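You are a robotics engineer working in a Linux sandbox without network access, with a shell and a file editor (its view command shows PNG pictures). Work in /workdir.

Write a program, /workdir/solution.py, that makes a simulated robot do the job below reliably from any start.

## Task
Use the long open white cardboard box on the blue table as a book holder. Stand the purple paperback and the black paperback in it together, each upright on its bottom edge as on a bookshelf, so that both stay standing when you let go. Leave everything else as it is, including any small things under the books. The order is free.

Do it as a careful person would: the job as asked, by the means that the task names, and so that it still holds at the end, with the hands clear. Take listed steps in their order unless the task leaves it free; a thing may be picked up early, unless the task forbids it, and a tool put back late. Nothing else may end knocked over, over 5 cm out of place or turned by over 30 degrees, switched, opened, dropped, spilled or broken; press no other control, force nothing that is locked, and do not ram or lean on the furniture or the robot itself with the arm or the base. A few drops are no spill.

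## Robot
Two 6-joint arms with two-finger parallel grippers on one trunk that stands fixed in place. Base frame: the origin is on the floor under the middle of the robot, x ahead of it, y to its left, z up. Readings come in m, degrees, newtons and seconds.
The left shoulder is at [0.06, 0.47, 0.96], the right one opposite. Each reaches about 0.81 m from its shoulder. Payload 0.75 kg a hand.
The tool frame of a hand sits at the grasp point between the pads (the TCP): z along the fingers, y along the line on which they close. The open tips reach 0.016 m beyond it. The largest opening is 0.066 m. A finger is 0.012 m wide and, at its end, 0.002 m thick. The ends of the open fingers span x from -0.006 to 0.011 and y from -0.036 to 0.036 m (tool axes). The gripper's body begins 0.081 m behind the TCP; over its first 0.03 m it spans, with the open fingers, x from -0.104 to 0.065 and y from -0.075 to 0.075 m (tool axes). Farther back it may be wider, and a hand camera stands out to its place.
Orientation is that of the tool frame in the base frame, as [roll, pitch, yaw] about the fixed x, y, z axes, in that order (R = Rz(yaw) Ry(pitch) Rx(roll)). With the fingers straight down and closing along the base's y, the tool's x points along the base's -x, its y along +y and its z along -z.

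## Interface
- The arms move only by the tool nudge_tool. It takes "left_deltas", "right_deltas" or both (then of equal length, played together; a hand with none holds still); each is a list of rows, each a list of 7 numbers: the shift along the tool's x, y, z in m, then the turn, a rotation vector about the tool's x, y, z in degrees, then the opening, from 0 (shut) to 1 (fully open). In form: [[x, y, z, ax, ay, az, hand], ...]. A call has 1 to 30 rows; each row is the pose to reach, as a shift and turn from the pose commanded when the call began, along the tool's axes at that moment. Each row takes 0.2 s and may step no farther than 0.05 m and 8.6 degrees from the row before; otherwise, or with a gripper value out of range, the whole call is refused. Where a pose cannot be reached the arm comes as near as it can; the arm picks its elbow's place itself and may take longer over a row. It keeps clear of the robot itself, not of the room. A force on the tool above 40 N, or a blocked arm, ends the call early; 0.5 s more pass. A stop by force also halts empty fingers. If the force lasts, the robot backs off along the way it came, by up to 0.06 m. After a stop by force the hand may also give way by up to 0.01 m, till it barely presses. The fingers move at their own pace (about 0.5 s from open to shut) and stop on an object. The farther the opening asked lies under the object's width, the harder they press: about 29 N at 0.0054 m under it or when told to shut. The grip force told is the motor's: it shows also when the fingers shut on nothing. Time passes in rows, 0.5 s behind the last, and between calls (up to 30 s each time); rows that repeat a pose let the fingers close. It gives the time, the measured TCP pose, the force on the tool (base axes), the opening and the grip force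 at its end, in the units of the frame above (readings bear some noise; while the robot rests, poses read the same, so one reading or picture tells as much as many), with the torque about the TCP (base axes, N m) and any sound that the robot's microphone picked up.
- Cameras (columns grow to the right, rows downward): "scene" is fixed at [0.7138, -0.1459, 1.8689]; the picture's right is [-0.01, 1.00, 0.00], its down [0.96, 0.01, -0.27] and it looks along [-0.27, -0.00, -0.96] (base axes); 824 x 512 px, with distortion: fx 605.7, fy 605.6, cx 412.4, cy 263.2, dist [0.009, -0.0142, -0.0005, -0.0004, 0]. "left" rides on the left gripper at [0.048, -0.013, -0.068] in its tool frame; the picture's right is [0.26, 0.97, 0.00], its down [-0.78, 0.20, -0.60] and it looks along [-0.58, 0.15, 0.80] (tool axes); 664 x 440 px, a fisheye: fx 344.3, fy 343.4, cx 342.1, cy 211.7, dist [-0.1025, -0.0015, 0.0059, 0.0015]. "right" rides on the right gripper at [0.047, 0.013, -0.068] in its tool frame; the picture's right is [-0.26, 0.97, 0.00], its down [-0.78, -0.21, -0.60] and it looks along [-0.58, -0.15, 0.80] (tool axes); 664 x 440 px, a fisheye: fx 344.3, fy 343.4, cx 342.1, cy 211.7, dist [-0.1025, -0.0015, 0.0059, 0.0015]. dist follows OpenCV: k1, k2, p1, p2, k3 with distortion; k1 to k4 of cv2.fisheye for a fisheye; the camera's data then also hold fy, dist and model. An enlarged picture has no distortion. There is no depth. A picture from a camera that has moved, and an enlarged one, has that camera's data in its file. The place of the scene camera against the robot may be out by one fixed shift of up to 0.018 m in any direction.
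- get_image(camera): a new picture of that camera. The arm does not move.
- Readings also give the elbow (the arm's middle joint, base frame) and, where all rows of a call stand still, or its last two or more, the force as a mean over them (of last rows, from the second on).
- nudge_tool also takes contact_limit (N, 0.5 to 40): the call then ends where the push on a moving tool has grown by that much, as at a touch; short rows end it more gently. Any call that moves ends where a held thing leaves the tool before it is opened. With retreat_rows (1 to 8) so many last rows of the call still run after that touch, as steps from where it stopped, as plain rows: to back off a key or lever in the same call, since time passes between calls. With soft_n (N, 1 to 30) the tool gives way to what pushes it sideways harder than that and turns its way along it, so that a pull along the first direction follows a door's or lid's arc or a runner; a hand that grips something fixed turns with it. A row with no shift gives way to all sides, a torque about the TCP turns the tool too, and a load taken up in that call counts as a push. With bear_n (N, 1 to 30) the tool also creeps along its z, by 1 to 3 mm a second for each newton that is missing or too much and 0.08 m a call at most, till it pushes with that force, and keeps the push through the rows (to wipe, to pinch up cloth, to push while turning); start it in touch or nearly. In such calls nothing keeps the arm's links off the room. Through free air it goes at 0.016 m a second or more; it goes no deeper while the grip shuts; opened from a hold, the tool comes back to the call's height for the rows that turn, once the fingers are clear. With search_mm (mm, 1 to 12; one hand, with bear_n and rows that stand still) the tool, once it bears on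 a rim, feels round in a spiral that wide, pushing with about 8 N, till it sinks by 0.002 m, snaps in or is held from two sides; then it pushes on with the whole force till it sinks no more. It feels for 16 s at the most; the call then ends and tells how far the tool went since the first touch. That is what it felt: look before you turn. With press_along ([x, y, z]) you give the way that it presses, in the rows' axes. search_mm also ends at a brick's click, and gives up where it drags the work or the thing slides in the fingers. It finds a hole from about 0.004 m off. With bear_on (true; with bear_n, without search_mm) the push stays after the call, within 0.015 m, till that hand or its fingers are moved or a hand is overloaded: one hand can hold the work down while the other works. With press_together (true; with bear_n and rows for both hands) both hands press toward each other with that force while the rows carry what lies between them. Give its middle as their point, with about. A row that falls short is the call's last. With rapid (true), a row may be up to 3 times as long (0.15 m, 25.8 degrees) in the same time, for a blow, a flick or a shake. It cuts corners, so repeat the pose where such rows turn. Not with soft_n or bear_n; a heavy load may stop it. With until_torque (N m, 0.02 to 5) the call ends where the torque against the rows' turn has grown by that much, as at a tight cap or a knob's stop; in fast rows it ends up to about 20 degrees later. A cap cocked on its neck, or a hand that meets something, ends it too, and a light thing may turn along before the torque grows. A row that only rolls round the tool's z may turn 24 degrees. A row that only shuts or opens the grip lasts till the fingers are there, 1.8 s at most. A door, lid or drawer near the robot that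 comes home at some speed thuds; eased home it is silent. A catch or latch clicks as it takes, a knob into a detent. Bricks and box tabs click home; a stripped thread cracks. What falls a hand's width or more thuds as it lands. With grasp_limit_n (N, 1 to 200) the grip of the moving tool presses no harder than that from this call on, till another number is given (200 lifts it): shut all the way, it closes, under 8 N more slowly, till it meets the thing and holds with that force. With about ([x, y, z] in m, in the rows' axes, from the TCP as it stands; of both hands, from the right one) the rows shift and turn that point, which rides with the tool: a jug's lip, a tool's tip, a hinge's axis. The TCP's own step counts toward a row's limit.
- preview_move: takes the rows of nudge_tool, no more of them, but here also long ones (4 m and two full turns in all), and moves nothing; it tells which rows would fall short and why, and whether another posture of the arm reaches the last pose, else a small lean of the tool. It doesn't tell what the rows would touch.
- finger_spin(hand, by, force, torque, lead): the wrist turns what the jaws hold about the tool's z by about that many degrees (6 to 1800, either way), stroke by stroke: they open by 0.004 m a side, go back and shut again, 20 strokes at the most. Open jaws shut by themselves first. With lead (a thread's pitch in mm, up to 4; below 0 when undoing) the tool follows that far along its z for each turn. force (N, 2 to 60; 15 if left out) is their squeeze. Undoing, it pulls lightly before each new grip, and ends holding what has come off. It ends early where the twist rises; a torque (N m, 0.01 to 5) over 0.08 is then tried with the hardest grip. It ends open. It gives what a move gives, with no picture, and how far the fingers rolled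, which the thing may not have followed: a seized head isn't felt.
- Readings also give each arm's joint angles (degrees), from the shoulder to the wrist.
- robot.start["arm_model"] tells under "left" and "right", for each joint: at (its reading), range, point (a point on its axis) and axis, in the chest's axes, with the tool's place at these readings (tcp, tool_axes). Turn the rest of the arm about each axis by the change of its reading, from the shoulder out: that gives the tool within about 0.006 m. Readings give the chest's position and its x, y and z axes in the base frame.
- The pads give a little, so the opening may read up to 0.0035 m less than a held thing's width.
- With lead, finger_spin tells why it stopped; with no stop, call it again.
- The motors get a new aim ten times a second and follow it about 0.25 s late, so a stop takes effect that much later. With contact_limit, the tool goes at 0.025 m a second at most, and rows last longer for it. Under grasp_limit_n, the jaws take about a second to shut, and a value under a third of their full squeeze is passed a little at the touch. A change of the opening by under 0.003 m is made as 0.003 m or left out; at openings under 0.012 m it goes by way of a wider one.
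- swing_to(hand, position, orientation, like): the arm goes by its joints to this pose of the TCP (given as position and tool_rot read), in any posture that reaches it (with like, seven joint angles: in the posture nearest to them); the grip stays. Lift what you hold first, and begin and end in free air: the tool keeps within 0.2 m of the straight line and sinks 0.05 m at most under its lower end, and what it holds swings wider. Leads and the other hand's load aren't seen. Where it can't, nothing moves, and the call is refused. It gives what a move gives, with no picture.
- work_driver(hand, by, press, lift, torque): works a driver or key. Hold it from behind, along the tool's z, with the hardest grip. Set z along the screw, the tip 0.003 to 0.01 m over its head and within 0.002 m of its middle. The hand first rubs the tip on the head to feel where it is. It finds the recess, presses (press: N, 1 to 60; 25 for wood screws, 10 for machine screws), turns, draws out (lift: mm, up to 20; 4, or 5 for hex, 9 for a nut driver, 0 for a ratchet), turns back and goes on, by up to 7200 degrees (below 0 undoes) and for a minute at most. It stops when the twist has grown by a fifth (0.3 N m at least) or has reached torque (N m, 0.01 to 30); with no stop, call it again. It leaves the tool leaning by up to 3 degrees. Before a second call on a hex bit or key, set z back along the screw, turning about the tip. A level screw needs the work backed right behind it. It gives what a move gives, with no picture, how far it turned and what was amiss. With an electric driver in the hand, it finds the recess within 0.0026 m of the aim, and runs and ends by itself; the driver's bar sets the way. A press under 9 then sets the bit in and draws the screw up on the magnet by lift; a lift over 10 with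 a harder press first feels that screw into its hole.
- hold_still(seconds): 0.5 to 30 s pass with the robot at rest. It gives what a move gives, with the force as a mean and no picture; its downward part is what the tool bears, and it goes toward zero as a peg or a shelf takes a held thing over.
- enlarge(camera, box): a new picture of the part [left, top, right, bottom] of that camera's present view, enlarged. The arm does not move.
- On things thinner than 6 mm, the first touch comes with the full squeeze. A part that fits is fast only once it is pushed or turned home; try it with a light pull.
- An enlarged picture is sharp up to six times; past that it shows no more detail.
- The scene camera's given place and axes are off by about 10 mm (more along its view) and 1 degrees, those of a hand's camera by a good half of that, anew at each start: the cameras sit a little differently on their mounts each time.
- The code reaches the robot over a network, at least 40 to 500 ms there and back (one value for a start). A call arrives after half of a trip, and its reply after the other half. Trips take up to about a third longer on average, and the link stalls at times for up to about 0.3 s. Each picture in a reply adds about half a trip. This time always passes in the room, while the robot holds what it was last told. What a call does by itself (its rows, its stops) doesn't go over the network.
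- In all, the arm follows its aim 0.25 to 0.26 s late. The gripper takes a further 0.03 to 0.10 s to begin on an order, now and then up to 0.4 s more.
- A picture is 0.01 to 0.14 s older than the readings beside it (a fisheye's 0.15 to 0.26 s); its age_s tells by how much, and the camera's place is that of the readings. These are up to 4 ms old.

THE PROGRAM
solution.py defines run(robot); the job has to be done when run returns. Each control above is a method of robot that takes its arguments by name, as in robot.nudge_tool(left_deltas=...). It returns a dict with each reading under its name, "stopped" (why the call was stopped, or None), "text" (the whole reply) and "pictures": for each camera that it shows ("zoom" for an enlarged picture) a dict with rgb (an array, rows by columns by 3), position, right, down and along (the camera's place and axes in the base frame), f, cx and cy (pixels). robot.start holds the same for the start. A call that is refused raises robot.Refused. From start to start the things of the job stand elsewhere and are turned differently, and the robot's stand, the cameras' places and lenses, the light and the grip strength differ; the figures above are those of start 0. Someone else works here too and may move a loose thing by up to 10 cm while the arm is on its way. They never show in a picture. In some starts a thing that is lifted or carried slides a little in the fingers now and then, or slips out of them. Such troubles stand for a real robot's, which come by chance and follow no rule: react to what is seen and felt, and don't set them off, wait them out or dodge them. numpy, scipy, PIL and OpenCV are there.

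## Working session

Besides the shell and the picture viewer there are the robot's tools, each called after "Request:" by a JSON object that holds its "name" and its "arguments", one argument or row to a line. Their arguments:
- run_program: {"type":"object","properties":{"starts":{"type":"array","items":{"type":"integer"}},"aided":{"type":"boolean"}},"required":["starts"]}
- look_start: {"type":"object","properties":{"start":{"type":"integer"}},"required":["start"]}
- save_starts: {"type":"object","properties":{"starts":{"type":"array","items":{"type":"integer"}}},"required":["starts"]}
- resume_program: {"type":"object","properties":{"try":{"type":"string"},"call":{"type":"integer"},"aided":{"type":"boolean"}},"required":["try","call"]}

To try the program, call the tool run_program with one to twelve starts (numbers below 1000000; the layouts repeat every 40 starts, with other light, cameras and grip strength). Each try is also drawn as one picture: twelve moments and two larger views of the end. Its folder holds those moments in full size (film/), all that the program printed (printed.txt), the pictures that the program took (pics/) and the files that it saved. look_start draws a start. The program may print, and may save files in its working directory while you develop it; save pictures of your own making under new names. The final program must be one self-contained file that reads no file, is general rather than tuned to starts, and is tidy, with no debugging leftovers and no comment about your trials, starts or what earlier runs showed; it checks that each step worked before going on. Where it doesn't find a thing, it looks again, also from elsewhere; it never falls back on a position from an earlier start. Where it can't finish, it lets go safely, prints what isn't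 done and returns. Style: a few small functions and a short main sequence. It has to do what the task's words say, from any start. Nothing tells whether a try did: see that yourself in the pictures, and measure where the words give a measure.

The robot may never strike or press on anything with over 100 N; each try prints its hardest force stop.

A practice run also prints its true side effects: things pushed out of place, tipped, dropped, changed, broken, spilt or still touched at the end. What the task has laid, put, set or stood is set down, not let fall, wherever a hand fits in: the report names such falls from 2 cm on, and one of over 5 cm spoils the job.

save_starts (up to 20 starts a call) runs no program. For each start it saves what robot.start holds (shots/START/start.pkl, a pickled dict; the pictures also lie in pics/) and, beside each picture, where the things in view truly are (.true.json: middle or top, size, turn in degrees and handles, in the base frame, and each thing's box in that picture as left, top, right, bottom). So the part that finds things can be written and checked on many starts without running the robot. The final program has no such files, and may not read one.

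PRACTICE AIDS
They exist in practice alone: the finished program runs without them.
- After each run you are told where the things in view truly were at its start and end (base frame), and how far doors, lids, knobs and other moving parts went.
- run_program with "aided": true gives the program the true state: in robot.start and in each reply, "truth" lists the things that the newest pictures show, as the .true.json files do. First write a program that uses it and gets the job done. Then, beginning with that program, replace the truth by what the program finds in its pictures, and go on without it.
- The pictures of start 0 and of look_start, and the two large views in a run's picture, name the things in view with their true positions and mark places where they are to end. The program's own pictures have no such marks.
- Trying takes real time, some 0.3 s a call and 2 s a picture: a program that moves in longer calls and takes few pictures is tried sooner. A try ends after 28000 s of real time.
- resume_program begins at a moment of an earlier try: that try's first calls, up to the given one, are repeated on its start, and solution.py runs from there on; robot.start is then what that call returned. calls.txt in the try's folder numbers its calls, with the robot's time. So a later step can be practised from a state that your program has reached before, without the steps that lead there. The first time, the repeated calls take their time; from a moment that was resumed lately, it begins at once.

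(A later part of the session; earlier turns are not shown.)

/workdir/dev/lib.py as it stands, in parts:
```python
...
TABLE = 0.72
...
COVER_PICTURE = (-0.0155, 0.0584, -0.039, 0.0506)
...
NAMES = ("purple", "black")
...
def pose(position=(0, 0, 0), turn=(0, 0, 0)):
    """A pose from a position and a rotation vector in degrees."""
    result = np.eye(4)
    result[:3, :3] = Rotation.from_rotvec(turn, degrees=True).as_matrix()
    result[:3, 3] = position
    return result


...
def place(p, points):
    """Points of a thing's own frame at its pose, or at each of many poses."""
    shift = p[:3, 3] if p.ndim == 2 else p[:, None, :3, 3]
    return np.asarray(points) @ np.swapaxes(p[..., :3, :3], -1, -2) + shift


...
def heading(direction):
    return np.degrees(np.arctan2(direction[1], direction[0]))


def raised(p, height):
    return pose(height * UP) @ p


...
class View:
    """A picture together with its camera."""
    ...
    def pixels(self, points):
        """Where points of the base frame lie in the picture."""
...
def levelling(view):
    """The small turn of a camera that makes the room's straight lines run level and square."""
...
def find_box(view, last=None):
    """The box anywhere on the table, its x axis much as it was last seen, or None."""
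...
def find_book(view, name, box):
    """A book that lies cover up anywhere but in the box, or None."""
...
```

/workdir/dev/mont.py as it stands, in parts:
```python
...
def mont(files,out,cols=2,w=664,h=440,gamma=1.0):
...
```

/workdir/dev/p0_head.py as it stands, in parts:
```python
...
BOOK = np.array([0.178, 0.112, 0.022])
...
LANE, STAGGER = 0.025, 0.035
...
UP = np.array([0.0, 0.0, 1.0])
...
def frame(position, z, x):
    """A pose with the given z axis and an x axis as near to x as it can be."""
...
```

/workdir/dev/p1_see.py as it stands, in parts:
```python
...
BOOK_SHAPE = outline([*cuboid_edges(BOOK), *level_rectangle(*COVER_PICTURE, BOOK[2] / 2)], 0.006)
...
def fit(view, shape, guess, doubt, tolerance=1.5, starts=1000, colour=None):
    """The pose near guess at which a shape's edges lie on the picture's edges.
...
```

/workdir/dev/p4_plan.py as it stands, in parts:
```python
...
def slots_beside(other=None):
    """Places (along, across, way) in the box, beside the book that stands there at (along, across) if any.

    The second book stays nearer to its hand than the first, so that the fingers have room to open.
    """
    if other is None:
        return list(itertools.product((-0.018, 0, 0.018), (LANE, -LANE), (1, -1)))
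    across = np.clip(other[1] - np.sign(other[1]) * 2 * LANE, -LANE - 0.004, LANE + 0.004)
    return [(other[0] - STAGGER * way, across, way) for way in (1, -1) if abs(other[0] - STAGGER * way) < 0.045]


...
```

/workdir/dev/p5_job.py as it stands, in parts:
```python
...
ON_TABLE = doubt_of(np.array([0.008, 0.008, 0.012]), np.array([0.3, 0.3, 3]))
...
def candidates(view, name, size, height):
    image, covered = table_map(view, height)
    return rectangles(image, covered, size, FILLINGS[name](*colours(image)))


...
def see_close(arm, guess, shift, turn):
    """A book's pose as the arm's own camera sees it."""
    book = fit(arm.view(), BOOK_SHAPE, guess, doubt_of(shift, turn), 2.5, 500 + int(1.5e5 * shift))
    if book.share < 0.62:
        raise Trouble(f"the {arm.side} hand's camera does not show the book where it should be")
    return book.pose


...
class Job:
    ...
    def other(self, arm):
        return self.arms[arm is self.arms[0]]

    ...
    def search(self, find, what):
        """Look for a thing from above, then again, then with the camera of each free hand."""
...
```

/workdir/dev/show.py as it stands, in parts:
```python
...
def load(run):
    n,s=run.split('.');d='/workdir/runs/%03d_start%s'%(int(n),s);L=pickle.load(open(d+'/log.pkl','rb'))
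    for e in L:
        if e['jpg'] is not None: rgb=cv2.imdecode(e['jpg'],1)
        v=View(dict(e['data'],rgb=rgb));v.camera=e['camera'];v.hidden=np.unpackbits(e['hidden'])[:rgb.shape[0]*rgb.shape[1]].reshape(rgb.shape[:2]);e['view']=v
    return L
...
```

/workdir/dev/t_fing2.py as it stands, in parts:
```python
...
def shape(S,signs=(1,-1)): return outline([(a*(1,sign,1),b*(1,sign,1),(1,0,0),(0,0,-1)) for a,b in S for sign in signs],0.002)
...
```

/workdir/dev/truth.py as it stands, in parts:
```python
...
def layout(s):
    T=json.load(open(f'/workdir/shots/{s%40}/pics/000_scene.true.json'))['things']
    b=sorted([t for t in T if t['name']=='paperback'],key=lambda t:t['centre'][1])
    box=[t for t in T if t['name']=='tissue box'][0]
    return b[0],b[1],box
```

```bash
cd /workdir/dev; cat p5_job.py dbg.py t_find.py build.sh tr.sh show.py
```

```text
# ---------------------------------------------------------------- looking

class Overhead:
    """The fixed camera above the table."""

    def __init__(self, robot):
        self.robot, self.whole = robot, View(robot.get_image(camera="scene")["pictures"]["scene"])
        self.correction = pose()
        self.correction[:3, :3] = levelling(self.whole)

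    def view(self, points=None):
        """A new picture: the whole scene, or enlarged round the given points."""
        if points is None:
            view = View(self.robot.get_image(camera="scene")["pictures"]["scene"])
        else:
            pixels, size = self.whole.pixels(points), self.whole.rgb.shape[1::-1]
            box = np.clip([pixels.min(0) - 35, pixels.max(0) + 35], 0, size).astype(int)
            view = View(self.robot.enlarge(camera="scene", box=box.ravel().tolist())["pictures"]["zoom"])
        view.camera[:3, :3] = self.correction[:3, :3] @ view.camera[:3, :3]
        view.camera[:3, 3] += self.correction[:3, 3]
        return view


ON_TABLE = doubt_of(np.array([0.008, 0.008, 0.012]), np.array([0.3, 0.3, 3]))
FILLINGS = {"box": lambda blue, purple, bright: (1 - blue) * (1 - purple) * (0.5 + 0.5 * bright),
            "purple": lambda blue, purple, bright: 0.4 * (1 - blue) + purple,
            "black": lambda blue, purple, bright: (1 - blue) * (1 - purple)}


def candidates(view, name, size, height):
    image, covered = table_map(view, height)
    return rectangles(image, covered, size, FILLINGS[name](*colours(image)))


def find_box(view, last=None):
    """The box anywhere on the table, its x axis much as it was last seen, or None."""
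    guesses = [pose((x, y, TABLE), (0, 0, angle)) for _, x, y, angle in candidates(view, "box", BOX, TABLE + BOX[2] / 2)[:4]]
    box = max((fit_box(view, guess, ON_TABLE, starts=500) for guess in guesses + [last] * (last is not None)),
              key=lambda found: found.share)
    way = 1 if last is None else np.sign(last[:3, 0] @ box.pose[:3, 0])
    return frame(box.pose[:3, 3], UP, way * box.pose[:3, 0]) if box.share > 0.35 else None


def find_book(view, name, box):
    """A book that lies cover up anywhere but in the box, or None."""
    places = [p for p in candidates(view, name, BOOK, TABLE + 0.08) if np.hypot(*(box[:2, 3] - p[1:3])) > 0.1][:3]
    fits = [(fit(view, BOOK_SHAPE, pose((x, y, TABLE + 0.08), (0, 0, angle + flip)), ON_TABLE, 1.0, 200), merit)
            for merit, x, y, angle in places for flip in (0, 180)]
    book = max(fits, key=lambda found: found[0].share + found[1])[0]
    return frame(book.pose[:3, 3], UP, book.pose[:3, 0]) if book.share > 0.45 else None


def see_close(arm, guess, shift, turn):
    """A book's pose as the arm's own camera sees it."""
    book = fit(arm.view(), BOOK_SHAPE, guess, doubt_of(shift, turn), 2.5, 500 + int(1.5e5 * shift))
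    if book.share < 0.62:
        raise Trouble(f"the {arm.side} hand's camera does not show the book where it should be")
    return book.pose


class Watch:
    """Two views of the box and what goes into it: from above, and from the side by the free hand."""

    MISMATCH = doubt_of(np.array([0.002, 0.007, 0.007]), 0.4)

    def __init__(self, overhead, arm, box, standing, parts):
        self.overhead, self.arm = overhead, arm
        self.region = place(box, block((-0.2, -0.08, 0), (0.2, 0.08, 0.38)))
        books = [place(box @ book, BOOK_CORNERS) for book in standing]
        above = fit_box(overhead.view(self.region), box, doubt_of(np.array([0.012, 0.012, 0.002]), np.array([0.2, 0.2, 4])),
                        books + parts)
        self.box = frame(above.pose[:3, 3], UP, above.pose[:3, 0])
        self.books = [place(self.box @ book, BOOK_CORNERS) for book in standing]
        view = arm.view()
        beside = fit_box(view, self.box, doubt_of(0.02, 3), self.books, 2500)
        if above.share < 0.35 or beside.share < 0.5:
            raise Trouble("the box is not where it was")
        self.camera, self.box_seen = self.box @ inv(beside.pose) @ view.camera, beside.pose

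    def see(self, guess, shift, turn, hold=None):
        """The pose of a book over or in the box; hold is the tool in its frame while it is held."""
        side, top = self.arm.view(), self.overhead.view(self.region)
        self.check_box(side, guess)
        side.camera, doubt = self.camera, doubt_of(shift, turn)

        def hiding(book):
            return [*self.books, place(self.box, BOX_CORNERS), *([] if hold is None else hand_parts(book @ hold, BOOK[2]))]

        def both(start, doubt):
            shape = unhidden(side, BOOK_SHAPE, start, hiding(start))
            beside = fit(side, shape, start, doubt, 1.5, 500 + int(1e5 * shift))
            return beside, fit_upright(top, beside.pose, beside.doubt + self.MISMATCH, hiding(beside.pose))

        hint = fit_upright(top, guess, doubt, hiding(guess))
        beside, above = max(both(guess, doubt), both(hint.pose, hint.doubt + self.MISMATCH + doubt / 4),
                            key=lambda fits: fits[0].share + fits[1].share)
        if beside.share < 0.5:
            raise Trouble("the book is not to be seen at the box")
        if above.share < 0.3:
            return beside.pose
        self.camera = pose(above.pose[:3, 3] - beside.pose[:3, 3]) @ self.camera
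        return above.pose

    def check_box(self, side, book):
        as_seen = self.box_seen @ inv(self.box)
        parts = [place(as_seen, part) for part in [*self.books, place(book, BOOK_CORNERS)]]
        if fit_box(side, self.box_seen, doubt_of(0.0015, 0.3), parts, 30).share < 0.4:
            raise Trouble("the box has moved")


def lean(book):
    """By how many degrees an upright book leans toward one of its covers."""
    return abs(np.degrees(np.arcsin(book[2, 2])))


# ---------------------------------------------------------------- the steps

class Job:
    """What is known of the table, and the steps that change it."""

    def __init__(self, robot):
        readings = dict(robot.start)
        self.robot, self.arms = robot, [Arm(robot, side, readings) for side in ("left", "right")]
        self.overhead, self.box = None, None
        self.lying, self.standing = {}, {}

    def other(self, arm):
        return self.arms[arm is self.arms[0]]

    def holders(self):
        return [arm for arm in self.arms if arm.load]

    def travel(self, arm, stations, like=None):
        """Swing an arm to the first station, clear of the other arm and the standing books."""
        books = [place(self.box @ book, filled([BOOK_CORNERS])) for book in self.standing.values()]
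        arm.travel(stations, np.vstack([self.other(arm).points(self.other(arm).joints)[0], *books]), like)

    def park(self, arm):
        self.travel(arm, [frame((0.5 if arm.load else 0.3, 0.56 * arm.sign, 1.12), -UP, (-1, 0, 0))])

    def search(self, find, what):
        """Look for a thing from above, then again, then with the camera of each free hand."""
        for arm in [None, None, *(arm for arm in self.arms if not arm.load)]:
            if arm:
                self.travel(arm, [frame((0.42, 0.2 * arm.sign, 1.25), (0.3, -0.2 * arm.sign, -1), (0, -1, 0)) @ inv(arm.camera)])
            found = find(arm.view() if arm else self.overhead.view())
            if arm:
                self.park(arm)
            if found is not None:
                return found
        raise Trouble(f"{what} is not to be seen")

    def survey(self):
        """With both hands out of the way, find the box and each book that no hand holds."""
        for arm in sorted(self.arms, key=lambda arm: arm.load is not None):
            self.park(arm)
            if arm.camera is None:
                arm.calibrate()
        self.overhead = self.overhead or Overhead(self.robot)
        box = self.search(lambda view: find_box(view, self.box), "the box")
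        self.overhead.correction[2, 3] += TABLE - box[2, 3]
        self.box, self.lying = raised(box, TABLE - box[2, 3]), {}
        if self.standing:
            self.check_standing()
        for name in {*NAMES} - {*self.standing} - {arm.load for arm in self.arms}:
            self.lying[name] = self.search(lambda view: find_book(view, name, self.box), f"the {name} book")

    def check_standing(self):
        """Keep as standing only the books whose tops still show where they were left."""
        books = {name: self.box @ book for name, book in self.standing.items()}
        view = self.overhead.view(place(self.box, BOX_CORNERS * (1, 1, 2.6)))
        for name, book in books.items():
            parts = [place(self.box, BOX_CORNERS), *(place(b, BOOK_CORNERS) for b in books.values() if b is not book)]
            seen = fit_upright(view, book, doubt_of(np.array([0.003, 0.008, 0.004]), np.array([2, 0.3, 0.3])), parts)
            if seen.share < 0.3:
                del self.standing[name]

    def plan(self):
        """The next book and the way to bring it into the box."""
        solids = [place(self.box, BOX_CORNERS * 1.15), *(place(self.box @ b, BOOK_CORNERS * 1.5) for b in self.standing.values())]
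        takes = {name: list(ways_to_take(self.arms, book, solids)) for name, book in self.lying.items()}
        for arm in self.holders():
            takes = {arm.load: [Move(0, np.zeros(6), arm, arm.slant, None)]}
        if len(takes) == 2:
            return first_of_two(self.arms, self.box, takes)
        name, = takes
        slots = slots_beside(*(book[:2, 3] for book in self.standing.values()))
        return name, best_plan(takes[name], ways_to_stand(self.arms, self.box, slots))

    def grasp(self, name, book, move):
        """Find a level book with the hand's camera and shut the fingers on its top corner."""
        arm, hold = move.arm, grip(move.arm, move.slant)
        like = arm.posture(taking_stations(book, hold), move.joints)[1]
        self.travel(arm, [overlooking(book, hold)], like)
        book = see_close(arm, book, 0.025, 4)
        self.travel(arm, taking_stations(book, hold), like)
        for station, shift, turn in ((1, 0.013, 3), (2, 0.005, 1.5), (3, 0.004, 1)):
            arm.go(taking_stations(book, hold)[station], 0.015, 3)
            book = see_close(arm, book, shift, turn)
        if apart(arm.tool, taking_stations(book, hold)[3])[0] > 0.004:
            arm.go(taking_stations(book, hold)[3], 0.01, 3)
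        arm.load, arm.slant, arm.held, arm.since = name, move.slant, inv(hold), arm.readings["time_s"]
        arm.set_fingers(0.0, 5)
        arm.check_grip()

    def take(self, name, move):
        self.grasp(name, self.lying[name], move)
        move.arm.go(raised(move.arm.tool, 0.17), tries=1)
        move.arm.check_grip()

    def hand_over(self, giver, move):
        """Hold the book level between the arms, where the other hand takes its second top corner."""
        book = pose((0.55, 0, 1.03))
        tool = book @ inv(giver.held)
        self.travel(giver, [tool, backed(tool, 0.08)])
        giver.go(tool, tries=3)
        self.grasp(giver.load, book, move)
        giver.let_go()
        move.arm.check_grip()
        self.park(giver)

    def stand(self, move):
        """Bring the held book over its place, lower it till it rests, let go and see that it stands."""
        arm, name, hold = move.arm, move.arm.load, grip(move.arm, move.slant)
        goal = standing_at(self.box, *move.slot, arm)
        self.travel(arm, placing_stations(goal, hold))
        arm.go(placing_stations(goal, hold)[0], tries=2)
        standing = list(self.standing.values())
        self.travel(self.other(arm), [viewpoint(self.other(arm), arm, goal, [self.box @ book for book in standing])])
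        watch = Watch(self.overhead, self.other(arm), self.box, standing, arm.parts())
        self.box = watch.box
        goal = standing_at(self.box, *move.slot, arm)
        lower_in(arm, watch, goal, hold)
        stations = placing_stations(goal, inv(arm.held))
        arm.let_go()
        arm.go(stations[4], tries=1)
        book = watch.see(goal, 0.008, 2.5)
        if lean(book) > 4:
            raise Trouble(f"the {name} book does not stand upright")
        self.standing[name] = inv(self.box) @ book

    def draw_back(self):
        """After a step that failed: keep a book that is still held, and get both hands up and clear."""
        for arm in self.holders():
            arm.set_fingers(0.0, 2)
        holder = min((arm for arm in self.holders() if arm.grips()), key=lambda arm: arm.since, default=None)
        for arm in sorted(self.arms, key=lambda arm: arm is holder):
            if arm is not holder:
                arm.let_go()
            arm.go(raised(arm.tool, np.clip(1.08 - arm.tool[2, 3], 0.01, 0.2)), tries=1)


def lower_in(arm, watch, goal, hold):
    """Steer the held book, by what the watch sees, until it rests upright at its goal."""
    def measure(shift=0.008, turn=2.5):
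        arm.check_grip()
        book = watch.see(arm.tool @ arm.held, shift, turn, hold)
        arm.held = inv(arm.tool) @ book
        return book

    def steer(target, near, tries):
        for _ in range(tries):
            arm.go(target @ inv(arm.held), 0.015, 3)
            off = inv(target) @ measure()
            if np.all(np.abs(off[:3, 3]) < near) and np.linalg.norm(turn_of(off)) < 2.5:
                return
        if np.any(np.abs(off[:3, 3]) > 2 * np.array(near)):
            raise Trouble("the book cannot be brought over its place")

    measure(0.02, 4)
    short, over = (station @ inv(hold) for station in placing_stations(goal, hold)[:2])
    steer(short, (0.02, 0.02, 0.01), 3)
    steer(over, (0.012, 0.007, 0.005), 4)
    arm.lower(4.4)
    for _ in range(3):
        book = measure()
        if book[2, 3] - goal[2, 3] > 0.06:
            raise Trouble("the book has caught on the box")
        if lean(book) > 2 or np.any(np.abs((inv(goal) @ book)[1:3, 3]) > (0.012, 0.005)):
            steer(raised(goal, 0.022), (0.02, 0.012, 0.005), 2)
        arm.lower(4)
        book = measure()
        if book[2, 3] - goal[2, 3] < 0.016 and lean(book) < 3.5:
            return
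    raise Trouble("the book does not come to rest upright")


def run(robot):
    warnings.simplefilter("ignore")
    job = Job(robot)
    for _ in range(ROUNDS):
        try:
            job.survey()
            if len(job.standing) == len(NAMES):
                print("Both books stand in the box.")
                return
            name, plan = job.plan()
            if not job.holders():
                job.take(name, plan.take)
            if plan.stand.arm is not plan.take.arm:
                job.hand_over(plan.take.arm, plan.stand)
            job.stand(plan.stand)
        except Trouble as trouble:
            print(f"Trouble: {trouble}.")
            with contextlib.suppress(Trouble):
                job.draw_back()
    print("Not done:", ", ".join(f"the {name} book does not stand in the box" for name in NAMES if name not in job.standing))


# ---- development only
import pickle as _pk, sys as _sys, traceback as _tb
np.set_printoptions(suppress=True, linewidth=220, precision=3)
_LOG=[];_ST={'truth':None,'n':0,'readings':None}
def _tr(truth):
    return ' '.join('%s%s y%d t%d f%.3f'%(t['name'][:3],np.array(t['centre']),t['yaw'],t['tilt'],t['foot_top_z'][0]) for t in (truth or []) if t['name'] in('paperback','tissue box'))
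class _Spy:
    def __init__(s,robot): s._r=robot;s.start=robot.start;s.Refused=robot.Refused
    def __getattr__(s,name):
        f=getattr(s._r,name)
        def g(**kw):
            r=f(**kw);_ST['n']+=1
            if r.get('pictures'):
                _ST['truth']=r.get('truth')
                for p in r['pictures'].values(): p['call']=_ST['n']
                print('#%d %s %s'%(_ST['n'],kw.get('camera'),_tr(r.get('truth'))))
            else:
                k=kw.get('hand') or ('left' if 'left_deltas' in kw else 'right');_ST['readings']={a:b for a,b in r.items() if a not in('text','pictures')}
                who='<'.join(x.name for x in _tb.extract_stack()[-6:-2][::-1])
                extra=[l for l in r['text'].split('\n') if not l.startswith(('time_s','left_','right_','chest')) and 'joints allow' not in l and l.strip()]
                print('   #%d t%.0f %s %s p%s q%s F%s w%.4f %s %s'%(_ST['n'],r['time_s'],k[0],who,np.array(r[k+'_position']),np.round(np.delete(r[k+'_joint angles'],2)).astype(int),np.round(r[k+'_ft_force']).astype(int),r[k+'_gripper_width'],r['stopped'] or '',extra or ''))
            return r
        return g
_fit=fit
def fit(view,shape,guess,spread,*a,**kw):
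    res=_fit(view,shape,guess,spread,*a,**kw);p,share=res[:2]
    st=[x.name for x in _tb.extract_stack()];who='<'.join(st[-2:-4:-1])
    if 'find_box' in st or 'find_book' in st or (who=='fit_box<check_box' and share>0.55): return res
    d=inv(guess)@p;kind='fing' if shape is FINGERS_SHAPE else 'box' if shape[0][:,2].max()>0.05 else 'book'
    ax=p[:3,0] if abs(p[2,0])>0.7 else p[:3,2]
    print('      fit %s %s share %.2f n%d at %s h%.1f lean(y,z) %s step %s %s'%(who,kind,share,shape.shape[1],p[:3,3],heading(p[:,1] if abs(p[2,0])>0.7 else p[:,0]),np.degrees(p[2,1:3] if abs(p[2,0])>0.7 else p[2,:2]).round(1),(d[:3,3]*1000).round(),turn_of(d).round(1)))
    _LOG.append(dict(who=who,kind=kind,data={k:v for k,v in view.data.items() if k!='rgb'},jpg=cv2.imencode('.png',view.rgb)[1] if not _LOG or _LOG[-1]['data'].get('call')!=view.data.get('call') else None,camera=view.camera.copy(),hidden=np.packbits(view.hidden),shape=shape,guess=guess,spread=spread,pose=p,share=share,truth=_ST['truth'],readings=_ST['readings']))
    return res
def _wrap(owner,name,show):
    f=getattr(owner,name)
    def g(*a,**kw):
        r=f(*a,**kw);show(r,*a);return r
    setattr(owner,name,g)
_wrap(Job,'plan',lambda r,job:print('PLAN',r[0],r[1].take.arm.side,r[1].take.slant,r[1].stand.arm.side,r[1].stand.slant,np.array(r[1].stand.slot),round(r[1].cost,2)))
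_wrap(Job,'survey',lambda r,job:print('SURVEY box',job.box[:3,3],round(heading(job.box[:,0])),{k:(v[:3,3],round(heading(v[:,0]))) for k,v in job.lying.items()},{k:v[:3,3] for k,v in job.standing.items()}))
def _seen(r,w,*a):
    T=_ST['truth'] or [];tb=[t for t in T if t['name']=='tissue box'];est=inv(w.box)@r;msg=''
    if tb: _ST['tb']=tb[0]
    bs=[t for t in T if t['name']=='paperback']
    if bs and 'tb' in _ST:
        tbox=pose((*_ST['tb']['centre'][:2],0.72),(0,0,_ST['tb']['yaw']))
        if tbox[:3,0]@w.box[:3,0]<0: tbox=tbox@pose(turn=(0,0,180))
        t=min(bs,key=lambda t:np.linalg.norm(place(inv(tbox),np.array(t['centre']))-est[:3,3]))
        msg='err %s true tilt %d foot %.0f'%(((est[:3,3]-place(inv(tbox),np.array(t['centre'])))*1000).round(),t['tilt'],(t['foot_top_z'][0]-.723)*1000)
    print('SEEN #%d at %s lean %s %s'%(_ST['n'],(est[:3,3]*1000).round(),np.degrees(est[2,1:3]).round(1),msg))
_wrap(Watch,'see',_seen)
_draw=Job.draw_back
def _d(job):
    print('TROUBLE #%d'%_ST['n'],_sys.exc_info()[1]);print('TROUBLE #%d'%_ST['n'],str(_sys.exc_info()[1])[:130],'<'.join(x.name for x in _tb.extract_tb(_sys.exc_info()[2])[:0:-1]),file=_ST['out']);job.robot.get_image(camera='scene');_draw(job)
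Job.draw_back=_d
_run=run
def run(robot):
    out=_ST['out']=_sys.stdout;_sys.stdout=f=open('trace.txt','w')
    try: _run(_Spy(robot))
    except Exception as e: _tb.print_exc(file=f);print(repr(e)[:200],'<'.join(x.name for x in _tb.extract_tb(e.__traceback__)[::-1]),file=out)
    f.close();print(open('trace.txt').read().split('\n')[-2][:100],file=out);_sys.stdout=out
    _pk.dump(_LOG,open('log.pkl','wb'))
from lib import *
import lib,sys
from truth import *; import pickle,time
from multiprocessing import Pool
np.set_printoptions(suppress=True,linewidth=200,precision=3)
S=[];_f=lib.fit
def spy(*a,**k):
    r=_f(*a,**k);S.append(round(float(r.share),2));return r
lib.fit=spy
def job(s):
    d=pickle.load(open(f'../shots/{s}/start.pkl','rb'));v=View(d['pictures']['scene']);T=layout(s);t0=time.time()
    v.camera[:3,:3]=levelling(v)@v.camera[:3,:3]
    S.clear();box=find_box(v);sb=sorted(S)[::-1]
    if box is None: return '%d no box %s'%(s,sb)
    v.camera[2,3]+=TABLE-box[2,3];box=raised(box,TABLE-box[2,3]);B={};sh=[]
    for n in NAMES:
        S.clear();B[n]=find_book(v,n,box);sh.append((max(S[:2]),min(S[:2]),max(S[2:])))
        if B[n] is None: return '%d no %s %s'%(s,n,S)
    e=[(B['purple'][:3,3]-T[0]['centre']),B['black'][:3,3]-T[1]['centre'],box[:3,3]-[*T[2]['centre'][:2],0.72]]
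    bad=max(np.abs(e[1]-e[2]).max(),np.abs(e[0]-e[2]).max())>0.013 or max(abs(heading(B[n][:,0])+6) for n in NAMES)>4
    arms=[Arm(None,side,d) for side in ('left','right')];solids=[place(box,BOX_CORNERS*1.15)]
    takes={n:list(ways_to_take(arms,B[n],solids)) for n in NAMES};name,p=first_of_two(arms,box,takes)
    q=best_plan(takes[NAMES[name=='purple']],ways_to_stand(arms,box,slots_beside(p.stand.slot)))
    pl=lambda p:'%s%d %s%d %d %.2f'%(p.take.arm.side[0],p.take.slant,p.stand.arm.side[0],p.stand.slant,p.stand.slot[0]*p.stand.slot[2]*1000,p.cost)
    return '%d %s box %s %s | %s %s, %s  %.0fs'%(s,'BAD %s'%np.round(np.array(e)*1000).tolist() if bad else '',sb[:2],sh,name[0],pl(p),pl(q),time.time()-t0)
if __name__=='__main__':
    print('\n'.join(Pool(2).map(job,range(int(sys.argv[1]),int(sys.argv[2])),1)))
cd /workdir/dev
cat p0_head.py p1_see.py p2_level.py p3_arm.py p4_plan.py p5_job.py > lib.py
if [ "$1" = final ]; then cp lib.py ../solution.py; else cat lib.py dbg.py > ../solution.py; fi
python3 -m py_compile ../solution.py && wc -l ../solution.py
# usage: tr.sh RUN START FROM TO
d=$(printf "/workdir/runs/%03d_start%s" $1 $2)
awk -v a=$3 -v b=$4 '{ if (match($0,/^ *#[0-9]+/)) { n=substr($0,RSTART,RLENGTH); gsub(/[ #]/,"",n); n+=0 } if (n>=a && n<=b) print }' $d/trace.txt | sed 's/<run//g; s/shift<go</go</; s/  */ /g; s/\[ /[/g; s/ \]/]/g; s/lean(y,z)/lean/; s/ book share//' | cut -c1-${5:-190}
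import sys,glob,pickle
from lib import *
from mont import mont
def load(run):
    n,s=run.split('.');d='/workdir/runs/%03d_start%s'%(int(n),s);L=pickle.load(open(d+'/log.pkl','rb'))
    for e in L:
        if e['jpg'] is not None: rgb=cv2.imdecode(e['jpg'],1)
        v=View(dict(e['data'],rgb=rgb));v.camera=e['camera'];v.hidden=np.unpackbits(e['hidden'])[:rgb.shape[0]*rgb.shape[1]].reshape(rgb.shape[:2]);e['view']=v
    return L
def overlay(im,v,shape,p,col,r=1):
    off,dist,sl,seen=match(v,shape,p[None]);paired=dist<7;seen=seen>0;px=v.pixels(place(p,shape[0]))
    for q,ok in zip(px[seen[0]],(paired[0]&(np.abs(off[0])<3))[seen[0]]):
        cv2.circle(im,tuple(np.int32(q*16)),int(16*r*1.5),col if ok else (0,0,255),-1,cv2.LINE_AA,4)
def picture(v):
    im=(255*(v.rgb[...,::-1]/255.)**0.8).astype(np.uint8).copy()
    cs,_=cv2.findContours(v.hidden,cv2.RETR_LIST,cv2.CHAIN_APPROX_SIMPLE);cv2.drawContours(im,cs,-1,(255,255,0),1)
    return im
if __name__=='__main__':
    ims={}
    for spec in sys.argv[3:]:
        run,*sel=spec.split(':');L=load(run);sel=[int(x) for x in sel[0].split(',')] if sel else None
        for e in L:
            c=e['data'].get('call',0)
            if sel and c not in sel: continue
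            if (run,c) not in ims:
                ims[run,c]=picture(e['view']);cv2.putText(ims[run,c],'%s #%d %.2f'%(run,c,e['share']),(5,22),0,0.8,(0,255,255),2)
            overlay(ims[run,c],e['view'],e['shape'],e['pose'],(0,255,0) if e['kind']=='book' else (0,220,255))
    w=int(sys.argv[2]);mont(list(ims.values()),'/workdir/view/a.png',int(sys.argv[1]),w,int(w*0.665))
```

```bash
cd /workdir/dev; cat mont.py truth.py; cat > t_flip.py <<'E'
from lib import *
from truth import *; import pickle,sys
from mont import mont
ims=[]
for s in map(int,sys.argv[1:]):
    d=pickle.load(open(f'../shots/{s}/start.pkl','rb'));v=View(d['pictures']['scene']);T=layout(s)
    v.camera[:3,:3]=levelling(v)@v.camera[:3,:3]
    box=find_box(v);v.camera[2,3]+=TABLE-box[2,3];box=raised(box,TABLE-box[2,3])
    for n in NAMES:
        b=find_book(v,n,box)
        if abs(heading(b[:,0]))>90: b=b@pose(turn=(0,0,180))
        g=np.stack(np.meshgrid(np.linspace(-.11,.11,330),np.linspace(-.075,.075,225),indexing='ij'),-1)
        px=v.pixels(place(b,np.dstack([g,np.full(g.shape[:2],0.011)]))).astype(np.float32)
        im=cv2.remap(v.rgb,px,None,cv2.INTER_CUBIC)[...,::-1].copy()
        x0,x1,y0,y1=COVER_PICTURE
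        cv2.rectangle(im,(int((y0+.075)*1500),int((x0+.11)*1500)),(int((y1+.075)*1500),int((x1+.11)*1500)),(0,255,0),1)
        ims.append(im)
mont(ims,'/workdir/view/a.png',6,225,330)
E
OMP_NUM_THREADS=1 python3 t_flip.py 0 1 14 16 22 23
```

```text
import sys,cv2,numpy as np
def mont(files,out,cols=2,w=664,h=440,gamma=1.0):
    ims=[]
    for f in files:
        im=cv2.imread(f) if isinstance(f,str) else f
        s=min(w/im.shape[1],h/im.shape[0]); im=cv2.resize(im,None,fx=s,fy=s,interpolation=cv2.INTER_AREA if s<1 else cv2.INTER_CUBIC)
        if gamma!=1: im=(255*(im/255.)**gamma).astype(np.uint8)
        c=np.zeros((h,w,3),np.uint8); c[:im.shape[0],:im.shape[1]]=im[:h,:w]
        if isinstance(f,str): cv2.putText(c,f.split('/')[-1][:-4],(4,16),0,0.5,(0,255,255),1)
        ims.append(c)
    while len(ims)%cols: ims.append(np.zeros_like(ims[0]))
    cv2.imwrite(out,np.vstack([np.hstack(ims[i:i+cols]) for i in range(0,len(ims),cols)]))
if __name__=='__main__':
    mont(sys.argv[4:],'/workdir/view/'+sys.argv[1]+'.png',int(sys.argv[2]),int(sys.argv[3]),int(int(sys.argv[3])*0.665),0.8)
import json,numpy as np
def layout(s):
    T=json.load(open(f'/workdir/shots/{s%40}/pics/000_scene.true.json'))['things']
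    b=sorted([t for t in T if t['name']=='paperback'],key=lambda t:t['centre'][1])
    box=[t for t in T if t['name']=='tissue box'][0]
    return b[0],b[1],box
```

View /workdir/view/a.png

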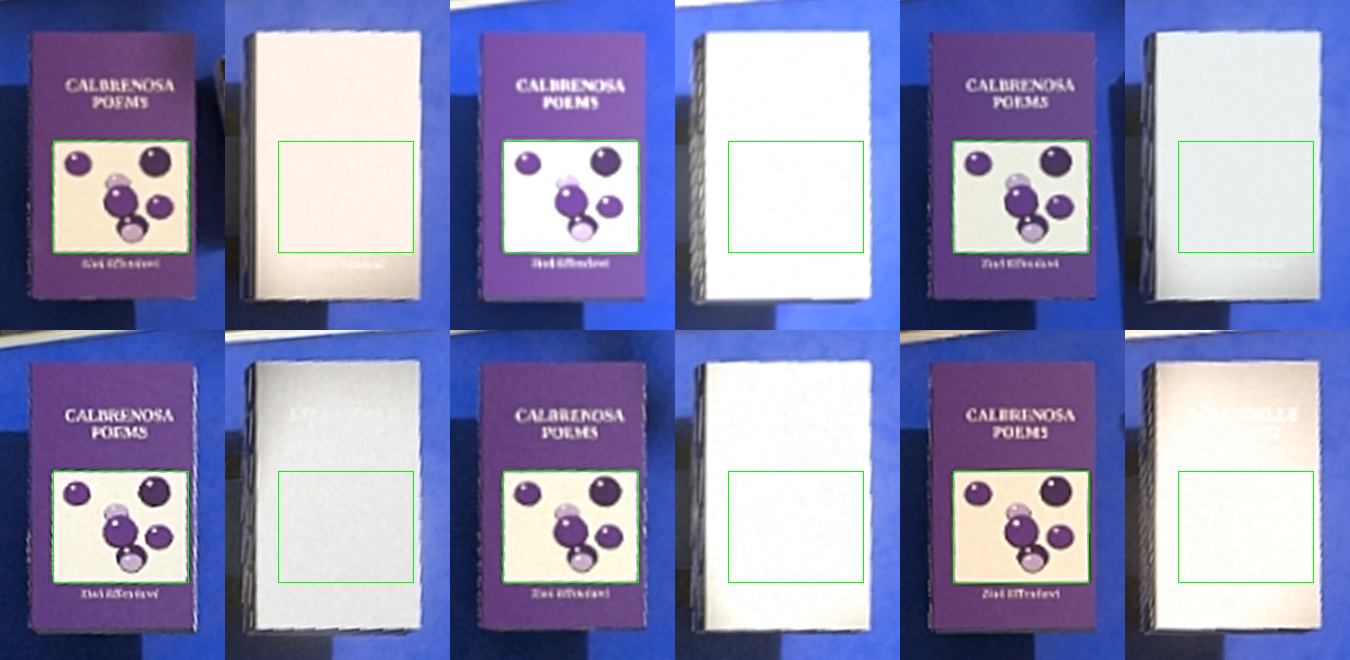

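```bash
cd /workdir/dev; python3 - <<'E'
s=open('p5_job.py').read()
old=s[s.index('def find_book(view, name, box):'):s.index('def see_close(')]
new='''def find_book(view, name, box):
    """A book that lies cover up anywhere but in the box, or None.

    Where glare hides the picture on its cover, its top edge is taken to be the one toward the robot.
    """
    places = [p for p in candidates(view, name, BOOK, TABLE + 0.08) if np.hypot(*(box[:2, 3] - p[1:3])) > 0.1][:3]
    fits = [(fit(view, BOOK_SHAPE, pose((x, y, TABLE + 0.08), (0, 0, angle + flip)), ON_TABLE, 1.0, 200), merit)
            for merit, x, y, angle in places for flip in (0, 180)]
    book = max(fits, key=lambda found: found[0].share + found[1] + 0.07 * found[0].pose[0, 0])[0]
    return frame(book.pose[:3, 3], UP, book.pose[:3, 0]) if book.share > 0.35 else None


'''
s=s.replace(old,new)
open('p5_job.py','w').write(s)
s=open('p4_plan.py').read()
s=s.replace("""    return [(other[0] - STAGGER * way, across, way) for way in (1, -1) if abs(other[0] - STAGGER * way) < 0.045]
""","""    return [(other[0] - STAGGER * way, across, way) for way in (1, -1) if other[0] * way > -0.01]
""")
open('p4_plan.py','w').write(s)
E
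sh build.sh; OMP_NUM_THREADS=1 python3 t_find.py 0 40
```

```text
1099 ../solution.py
0  box [0.76, 0.66] [(0.8, 0.56, 0.24), (0.58, 0.57, 0.35)] | b l60 l60 -18 0.29, r75 r75 -17 0.40  4s
1  box [0.7, 0.38] [(0.73, 0.5, 0.5), (0.56, 0.56, 0.46)] | b l60 l60 18 0.32, r45 l60 -17 1.11  4s
2  box [0.8, 0.67] [(0.77, 0.53, 0.47), (0.7, 0.53, 0.64)] | p r45 l75 0 1.22, l60 l60 -35 0.46  4s
3  box [0.73, 0.56] [(0.77, 0.55, 0.4), (0.71, 0.59, 0.31)] | b l60 r75 0 1.18, r60 r60 -35 0.41  4s
4  box [0.83, 0.25] [(0.77, 0.56, 0.5), (0.79, 0.58, 0.4)] | p r60 r60 -18 0.32, l60 l60 -17 0.28  4s
5  box [0.8, 0.49] [(0.75, 0.56, 0.75), (0.64, 0.58, 0.43)] | b l45 l45 18 0.37, r60 l45 -17 1.21  4s
6  box [0.87, 0.46] [(0.88, 0.64, 0.71), (0.71, 0.56, 0.34)] | p r60 r60 18 0.31, l75 l75 -17 0.46  4s
7  box [0.87, 0.45] [(0.88, 0.62, 0.61), (0.73, 0.62, 0.4)] | b l60 r60 18 1.13, r60 r60 -17 0.30  4s
8  box [0.83, 0.67] [(0.86, 0.65, 0.59), (0.87, 0.57, 0.61)] | b l45 l45 0 0.37, r60 l45 -35 1.28  4s
9  box [0.72, 0.46] [(0.86, 0.65, 0.6), (0.47, 0.46, 0.84)] | p r60 l75 18 1.23, l60 l60 -17 0.35  4s
10  box [0.82, 0.58] [(0.79, 0.54, 0.39), (0.72, 0.54, 0.28)] | b l45 l45 18 0.36, r60 l45 -17 1.14  4s
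11  box [0.86, 0.44] [(0.84, 0.61, 0.57), (0.84, 0.56, 0.53)] | b l60 r60 18 1.13, r60 r60 -17 0.31  4s
12  box [0.86, 0.61] [(0.87, 0.62, 0.56), (0.83, 0.61, 0.39)] | p r60 l60 18 1.12, l60 l60 -17 0.30  4s
13  box [0.7, 0.34] [(0.78, 0.51, 0.52), (0.66, 0.57, 0.36)] | b l60 l60 -18 0.28, r60 r60 -17 0.30  4s
14  box [0.78, 0.44] [(0.8, 0.56, 0.53), (0.57, 0.57, 0.33)] | p r60 r60 0 0.35, l45 r75 -35 1.47  4s
15  box [0.7, 0.59] [(0.8, 0.56, 0.54), (0.64, 0.58, 0.42)] | p r60 l60 18 1.14, l60 l60 -17 0.30  4s
16  box [0.71, 0.42] [(0.78, 0.61, 0.57), (0.53, 0.52, 0.3)] | p r45 r45 18 0.37, l60 r45 -17 1.17  4s
17  box [0.85, 0.72] [(0.68, 0.56, 0.22), (0.88, 0.62, 0.52)] | p r75 r75 0 0.33, l60 r75 -35 1.80  4s
18  box [0.83, 0.3] [(0.71, 0.56, 0.35), (0.69, 0.56, 0.33)] | p r75 r75 18 0.55, l60 l60 -17 0.37  4s
19  box [0.83, 0.37] [(0.9, 0.68, 0.65), (0.68, 0.62, 0.43)] | b l75 l75 18 0.89, r60 r60 -17 0.32  4s
20  box [0.78, 0.46] [(0.8, 0.57, 0.56), (0.58, 0.54, 0.42)] | b l45 l45 18 0.38, r60 l45 -17 1.16  4s
21  box [0.8, 0.32] [(0.8, 0.56, 0.63), (0.63, 0.59, 0.8)] | b l45 l45 0 0.50, r60 l45 -35 1.26  4s
22  box [0.82, 0.63] [(0.83, 0.62, 0.58), (0.57, 0.56, 0.29)] | p r60 r60 0 0.34, l60 l60 -35 0.70  4s
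23  box [0.73, 0.36] [(0.72, 0.49, 0.51), (0.58, 0.56, 0.5)] | b l60 r45 18 1.15, r75 r75 -17 0.39  4s
24  box [0.67, 0.54] [(0.81, 0.61, 0.58), (0.66, 0.56, 0.33)] | p r60 l60 18 1.12, l60 l60 -17 0.31  4s
25  box [0.83, 0.52] [(0.84, 0.62, 0.63), (0.61, 0.53, 0.54)] | b l75 l75 18 0.45, r60 r60 -17 0.31  4s
26  box [0.8, 0.37] [(0.8, 0.56, 0.53), (0.67, 0.6, 0.45)] | p r75 r75 18 0.68, l60 r75 -17 1.39  4s
27  box [0.83, 0.77] [(0.76, 0.55, 0.39), (0.7, 0.57, 0.39)] | p r60 l60 18 1.11, l60 l60 -17 0.31  4s
28  box [0.87, 0.45] [(0.81, 0.58, 0.61), (0.51, 0.51, 0.46)] | p r60 r60 0 0.31, l60 l60 -35 0.51  4s
29  box [0.81, 0.55] [(0.83, 0.64, 0.27), (0.69, 0.6, 0.39)] | b l60 r60 18 1.13, r60 r60 -17 0.31  4s
30  box [0.77, 0.44] [(0.73, 0.56, 0.33), (0.6, 0.43, 0.39)] | p r60 l60 18 1.15, l60 l60 -17 0.32  4s
31  box [0.77, 0.4] [(0.82, 0.53, 0.73), (0.73, 0.53, 0.36)] | b l60 l60 -18 0.29, r75 r75 -17 0.40  4s
32  box [0.77, 0.31] [(0.76, 0.54, 0.49), (0.75, 0.54, 0.53)] | p r45 l75 0 1.41, l75 l75 -35 1.59  4s
33  box [0.77, 0.51] [(0.8, 0.65, 0.55), (0.52, 0.51, 0.22)] | p r60 l60 18 1.11, l60 l60 -17 0.31  4s
34  box [0.84, 0.42] [(0.87, 0.64, 0.64), (0.68, 0.55, 0.38)] | p r60 r60 18 0.32, l60 r45 -17 1.14  4s
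35  box [0.85, 0.58] [(0.85, 0.61, 0.66), (0.66, 0.57, 0.52)] | p r75 r75 18 0.38, l60 r75 -17 1.28  4s
36  box [0.67, 0.41] [(0.81, 0.5, 0.25), (0.71, 0.57, 0.39)] | b l60 r60 18 1.16, r75 r75 -17 0.36  4s
37  box [0.71, 0.46] [(0.89, 0.61, 0.72), (0.72, 0.56, 0.4)] | b l60 r60 18 1.13, r60 r60 -17 0.29  4s
38  box [0.79, 0.39] [(0.83, 0.63, 0.54), (0.76, 0.56, 0.39)] | b l60 r60 18 1.13, r60 r60 -17 0.31  4s
39  box [0.72, 0.46] [(0.82, 0.61, 0.57), (0.66, 0.55, 0.52)] | p r45 l75 0 1.27, l60 l60 -35 0.42  4s
```

```bash
cd /workdir/dev; python3 - <<'E'
s=open('p5_job.py').read()
s=s.replace('''def find_book(view, name, box):
    """A book that lies cover up anywhere but in the box, or None.
''','''def find_book(view, name, others):
    """A book that lies cover up anywhere but where the other things are, or None.
''')
s=s.replace('''    places = [p for p in candidates(view, name, BOOK, TABLE + 0.08) if np.hypot(*(box[:2, 3] - p[1:3])) > 0.1][:3]
''','''    places = [p for p in candidates(view, name, BOOK, TABLE + 0.08)
              if all(np.hypot(*(other[:2, 3] - p[1:3])) > 0.09 for other in others)][:3]
''')
s=s.replace('''        for name in {*NAMES} - {*self.standing} - {arm.load for arm in self.arms}:
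            self.lying[name] = self.search(lambda view: find_book(view, name, self.box), f"the {name} book")
''','''        for name in NAMES:
            if name not in [*self.standing, *(arm.load for arm in self.arms)]:
                others = [self.box, *self.lying.values()]
                self.lying[name] = self.search(lambda view: find_book(view, name, others), f"the {name} book")
''')
s=s.replace('''    book = max(fits, key=lambda found: found[0].share + found[1] + 0.07 * found[0].pose[0, 0])[0]
    return frame(book.pose[:3, 3], UP, book.pose[:3, 0]) if book.share > 0.35 else None
''','''    book, _ = max(fits, key=lambda found: found[0].share + found[1] + 0.07 * found[0].pose[0, 0], default=(None, 0))
    return frame(book.pose[:3, 3], UP, book.pose[:3, 0]) if book and book.share > 0.35 else None
''')
open('p5_job.py','w').write(s)
s=open('t_find.py').read()
s=s.replace("find_book(v,n,box)","find_book(v,n,[box,*B.values()])")
open('t_find.py','w').write(s)
E
sh build.sh
```

```text
1102 ../solution.py
```

Request:
{"name": "run_program", "arguments": {
  "starts": [3,12,13,16,17],
  "aided": true
}}

```text
start 3: the program ran to its end; ended at 348 s after 246 calls; force stops 0; side effects: paperback is still touched; picture: runs/013_start3/film.png
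truly, at the start (base frame, m): paperback middle [0.551, -0.188, 0.799], turned 88.0 degrees; tissue box middle [0.562, 0.077, 0.756], turned -115.0 degrees; paperback middle [0.55, 0.307, 0.799], turned 88.0 degrees; soap box middle [0.55, 0.3, 0.771], turned -180.0 degrees; power bank middle [0.55, 0.3, 0.746], turned -180.0 degrees; wallet middle [0.55, 0.3, 0.729], turned -180.0 degrees
truly, at the end (base frame, m): paperback middle [0.46, -0.005, 1.014], turned -20.0 degrees; tissue box middle [0.546, 0.086, 0.756], turned -112.0 degrees; paperback middle [0.571, 0.085, 0.812], turned -22.0 degrees; soap box middle [0.55, 0.3, 0.771], turned -180.0 degrees; power bank middle [0.55, 0.3, 0.746], turned -180.0 degrees; soap box middle [0.55, -0.2, 0.771], turned -180.0 degrees; wallet middle [0.55, 0.3, 0.729], turned -180.0 degrees; soap box middle [0.55, -0.2, 0.737], turned -180.0 degrees
truly, parts that move: back right wheel turns from 0 (shut) to 360 (open) degrees: 0 at the start, 0 to 0 on the way, 0 at the end; back right castor turns from 0 (shut) to 360 (open) degrees: -2.2 at the start, -2.2 to -2.2 on the way, -2.2 at the end; lid inner wheel turns from 0 (shut) to 360 (open) degrees: 0 at the start, 0 to 0 on the way, 0 at the end; lid inner castor turns from 0 (shut) to 360 (open) degrees: 1.9 at the start, 1.9 to 1.9 on the way, 1.9 at the end; back left wheel turns from 0 (shut) to 360 (open) degrees: -0 at the start, -0 to -0 on the way, -0 at the end; back left castor turns from 0 (shut) to 360 (open) degrees: 2.2 at the start, 2.2 to 2.2 on the way, 2.2 at the end
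TROUBLE #129 the right arm refused a move: it found no way there; nothing moved call<travel<travel<stand
TROUBLE #173 the box has moved check_box<see<g<measure<steer<lower_in<stand
TROUBLE #195 the box is not where it was __init__<stand
TROUBLE #217 the box is not where it was __init__<stand
TROUBLE #238 the box is not where it was __init__<stand
Not done: the purple book does not stand in the box

start 12: the program ran to its end; ended at 233 s after 167 calls; force stops 0; side effects: none; picture: runs/013_start12/film.png
truly, at the start (base frame, m): paperback middle [0.551, -0.238, 0.799], turned 88.0 degrees; tissue box middle [0.487, 0.1, 0.756], turned 178.0 degrees; paperback middle [0.55, 0.257, 0.799], turned 88.0 degrees; soap box middle [0.55, 0.25, 0.771], turned 180.0 degrees; power bank middle [0.55, 0.25, 0.746], turned -180.0 degrees; soap box middle [0.55, -0.25, 0.737], turned 180.0 degrees; wallet middle [0.55, 0.25, 0.729], turned 180.0 degrees
truly, at the end (base frame, m): paperback middle [0.508, 0.117, 0.812], turned 86.0 degrees; tissue box middle [0.487, 0.1, 0.756], turned 178.0 degrees; paperback middle [0.47, 0.07, 0.812], turned 88.0 degrees
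truly, parts that move: back right wheel turns from 0 (shut) to 360 (open) degrees: 0 at the start, 0 to 0 on the way, 0 at the end; back left wheel turns from 0 (shut) to 360 (open) degrees: -0 at the start, -0 to -0 on the way, -0 at the end; back left castor turns from 0 (shut) to 360 (open) degrees: 2.2 at the start, 2.2 to 2.2 on the way, 2.2 at the end; lid inner wheel turns from 0 (shut) to 360 (open) degrees: 0 at the start, 0 to 0 on the way, 0 at the end; lid inner castor turns from 0 (shut) to 360 (open) degrees: 1.9 at the start, 1.9 to 1.9 on the way, 1.9 at the end
Both books stand in the box.

start 13: the program ran to its end; ended at 200 s after 133 calls; force stops 0; side effects: none; picture: runs/013_start13/film.png
truly, at the start (base frame, m): paperback middle [0.551, -0.188, 0.799], turned 88.0 degrees; tissue box middle [0.473, 0.022, 0.756], turned 101.0 degrees; paperback middle [0.55, 0.307, 0.799], turned 88.0 degrees; soap box middle [0.55, -0.2, 0.737], turned 180.0 degrees; soap box middle [0.55, 0.3, 0.771], turned 180.0 degrees
truly, at the end (base frame, m): paperback middle [0.457, -0.002, 0.812], turned 11.0 degrees; tissue box middle [0.473, 0.022, 0.756], turned 101.0 degrees; paperback middle [0.496, 0.041, 0.812], turned 11.0 degrees
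truly, parts that move: lid inner wheel turns from 0 (shut) to 360 (open) degrees: 0 at the start, 0 to 0 on the way, 0 at the end; lid inner castor turns from 0 (shut) to 360 (open) degrees: 1.9 at the start, 1.9 to 1.9 on the way, 1.9 at the end; back right wheel turns from 0 (shut) to 360 (open) degrees: 0 at the start, 0 to 0 on the way, 0 at the end; back right castor turns from 0 (shut) to 360 (open) degrees: -2.2 at the start, -2.2 to -2.2 on the way, -2.2 at the end; back left wheel turns from 0 (shut) to 360 (open) degrees: -0 at the start, -0 to -0 on the way, -0 at the end; back left castor turns from 0 (shut) to 360 (open) degrees: 2.2 at the start, 2.2 to 2.2 on the way, 2.2 at the end
Both books stand in the box.

start 16: the program ran to its end; ended at 439 s after 331 calls; force stops 0; side effects: paperback is still touched; picture: runs/013_start16/film.png
truly, at the start (base frame, m): paperback middle [0.551, -0.288, 0.799], turned 88.0 degrees; tissue box middle [0.544, -0.021, 0.756], turned -142.0 degrees; paperback middle [0.55, 0.207, 0.799], turned 88.0 degrees; power bank middle [0.55, 0.2, 0.746], turned -180.0 degrees; wallet middle [0.55, 0.2, 0.729], turned 180.0 degrees
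truly, at the end (base frame, m): paperback middle [0.543, 0.016, 0.784], turned -55.0 degrees; tissue box middle [0.537, -0.016, 0.756], turned -145.0 degrees; paperback middle [0.499, 0.002, 0.952], turned -54.0 degrees; soap box middle [0.55, 0.2, 0.771], turned -180.0 degrees; power bank middle [0.55, 0.2, 0.746], turned -180.0 degrees; wallet middle [0.55, 0.2, 0.729], turned -180.0 degrees; soap box middle [0.55, -0.3, 0.771], turned -180.0 degrees; back left wheel middle [0.728, 0.149, 0.754], turned to -0.0 degrees (shut 0.0, open 360.0); back right wheel middle [0.728, 0.445, 0.754], turned to 0.0 degrees (shut 0.0, open 360.0); back left castor middle [0.748, 0.139, 0.754], turned to 2.2 degrees (shut 0.0, open 360.0); back right castor middle [0.748, 0.455, 0.754], turned to -2.2 degrees (shut 0.0, open 360.0); soap box middle [0.55, -0.3, 0.737], turned -180.0 degrees
truly, parts that move: back right wheel turns from 0 (shut) to 360 (open) degrees: 0 at the start, 0 to 0 on the way, 0 at the end; back right castor turns from 0 (shut) to 360 (open) degrees: -2.2 at the start, -2.2 to -2.2 on the way, -2.2 at the end; lid inner wheel turns from 0 (shut) to 360 (open) degrees: 0 at the start, 0 to 0 on the way, 0 at the end; lid inner castor turns from 0 (shut) to 360 (open) degrees: 1.9 at the start, 1.9 to 1.9 on the way, 1.9 at the end; back left wheel turns from 0 (shut) to 360 (open) degrees: -0 at the start, -0 to -0 on the way, -0 at the end; back left castor turns from 0 (shut) to 360 (open) degrees: 2.2 at the start, 2.2 to 2.2 on the way, 2.2 at the end
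TROUBLE #145 the book has caught on the box lower_in<stand
TROUBLE #187 the book has caught on the box lower_in<stand
TROUBLE #226 the book has caught on the box lower_in<stand
TROUBLE #268 the book has caught on the box lower_in<stand
TROUBLE #324 the book has caught on the box lower_in<stand
Not done: the black book does not stand in the box

start 17: the program ran to its end; ended at 219 s after 159 calls; force stops 0; side effects: none; picture: runs/013_start17/film.png
truly, at the start (base frame, m): paperback middle [0.551, -0.239, 0.802], turned -93.0 degrees; tissue box middle [0.598, -0.079, 0.756], turned -94.0 degrees; paperback middle [0.55, 0.257, 0.799], turned 88.0 degrees; soap box middle [0.55, 0.25, 0.771], turned 180.0 degrees
truly, at the end (base frame, m): paperback middle [0.57, -0.075, 0.812], turned -4.0 degrees; tissue box middle [0.598, -0.079, 0.756], turned -94.0 degrees; paperback middle [0.613, -0.108, 0.812], turned -4.0 degrees
truly, parts that move: back right wheel turns from 0 (shut) to 360 (open) degrees: 0 at the start, 0 to 0 on the way, 0 at the end; back right castor turns from 0 (shut) to 360 (open) degrees: -2.2 at the start, -2.2 to -2.2 on the way, -2.2 at the end; back left wheel turns from 0 (shut) to 360 (open) degrees: -0 at the start, -0 to -0 on the way, -0 at the end; back left castor turns from 0 (shut) to 360 (open) degrees: 2.2 at the start, 2.2 to 2.2 on the way, 2.2 at the end; lid inner wheel turns from 0 (shut) to 360 (open) degrees: 0 at the start, 0 to 0 on the way, 0 at the end; lid inner castor turns from 0 (shut) to 360 (open) degrees: 1.9 at the start, 1.9 to 1.9 on the way, 1.9 at the end; grey lint roller roll turns from 0 (shut) to 360 (open) degrees: -0.7 at the start, -0.7 to -0.7 on the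 way, -0.7 at the end
Both books stand in the box.
```

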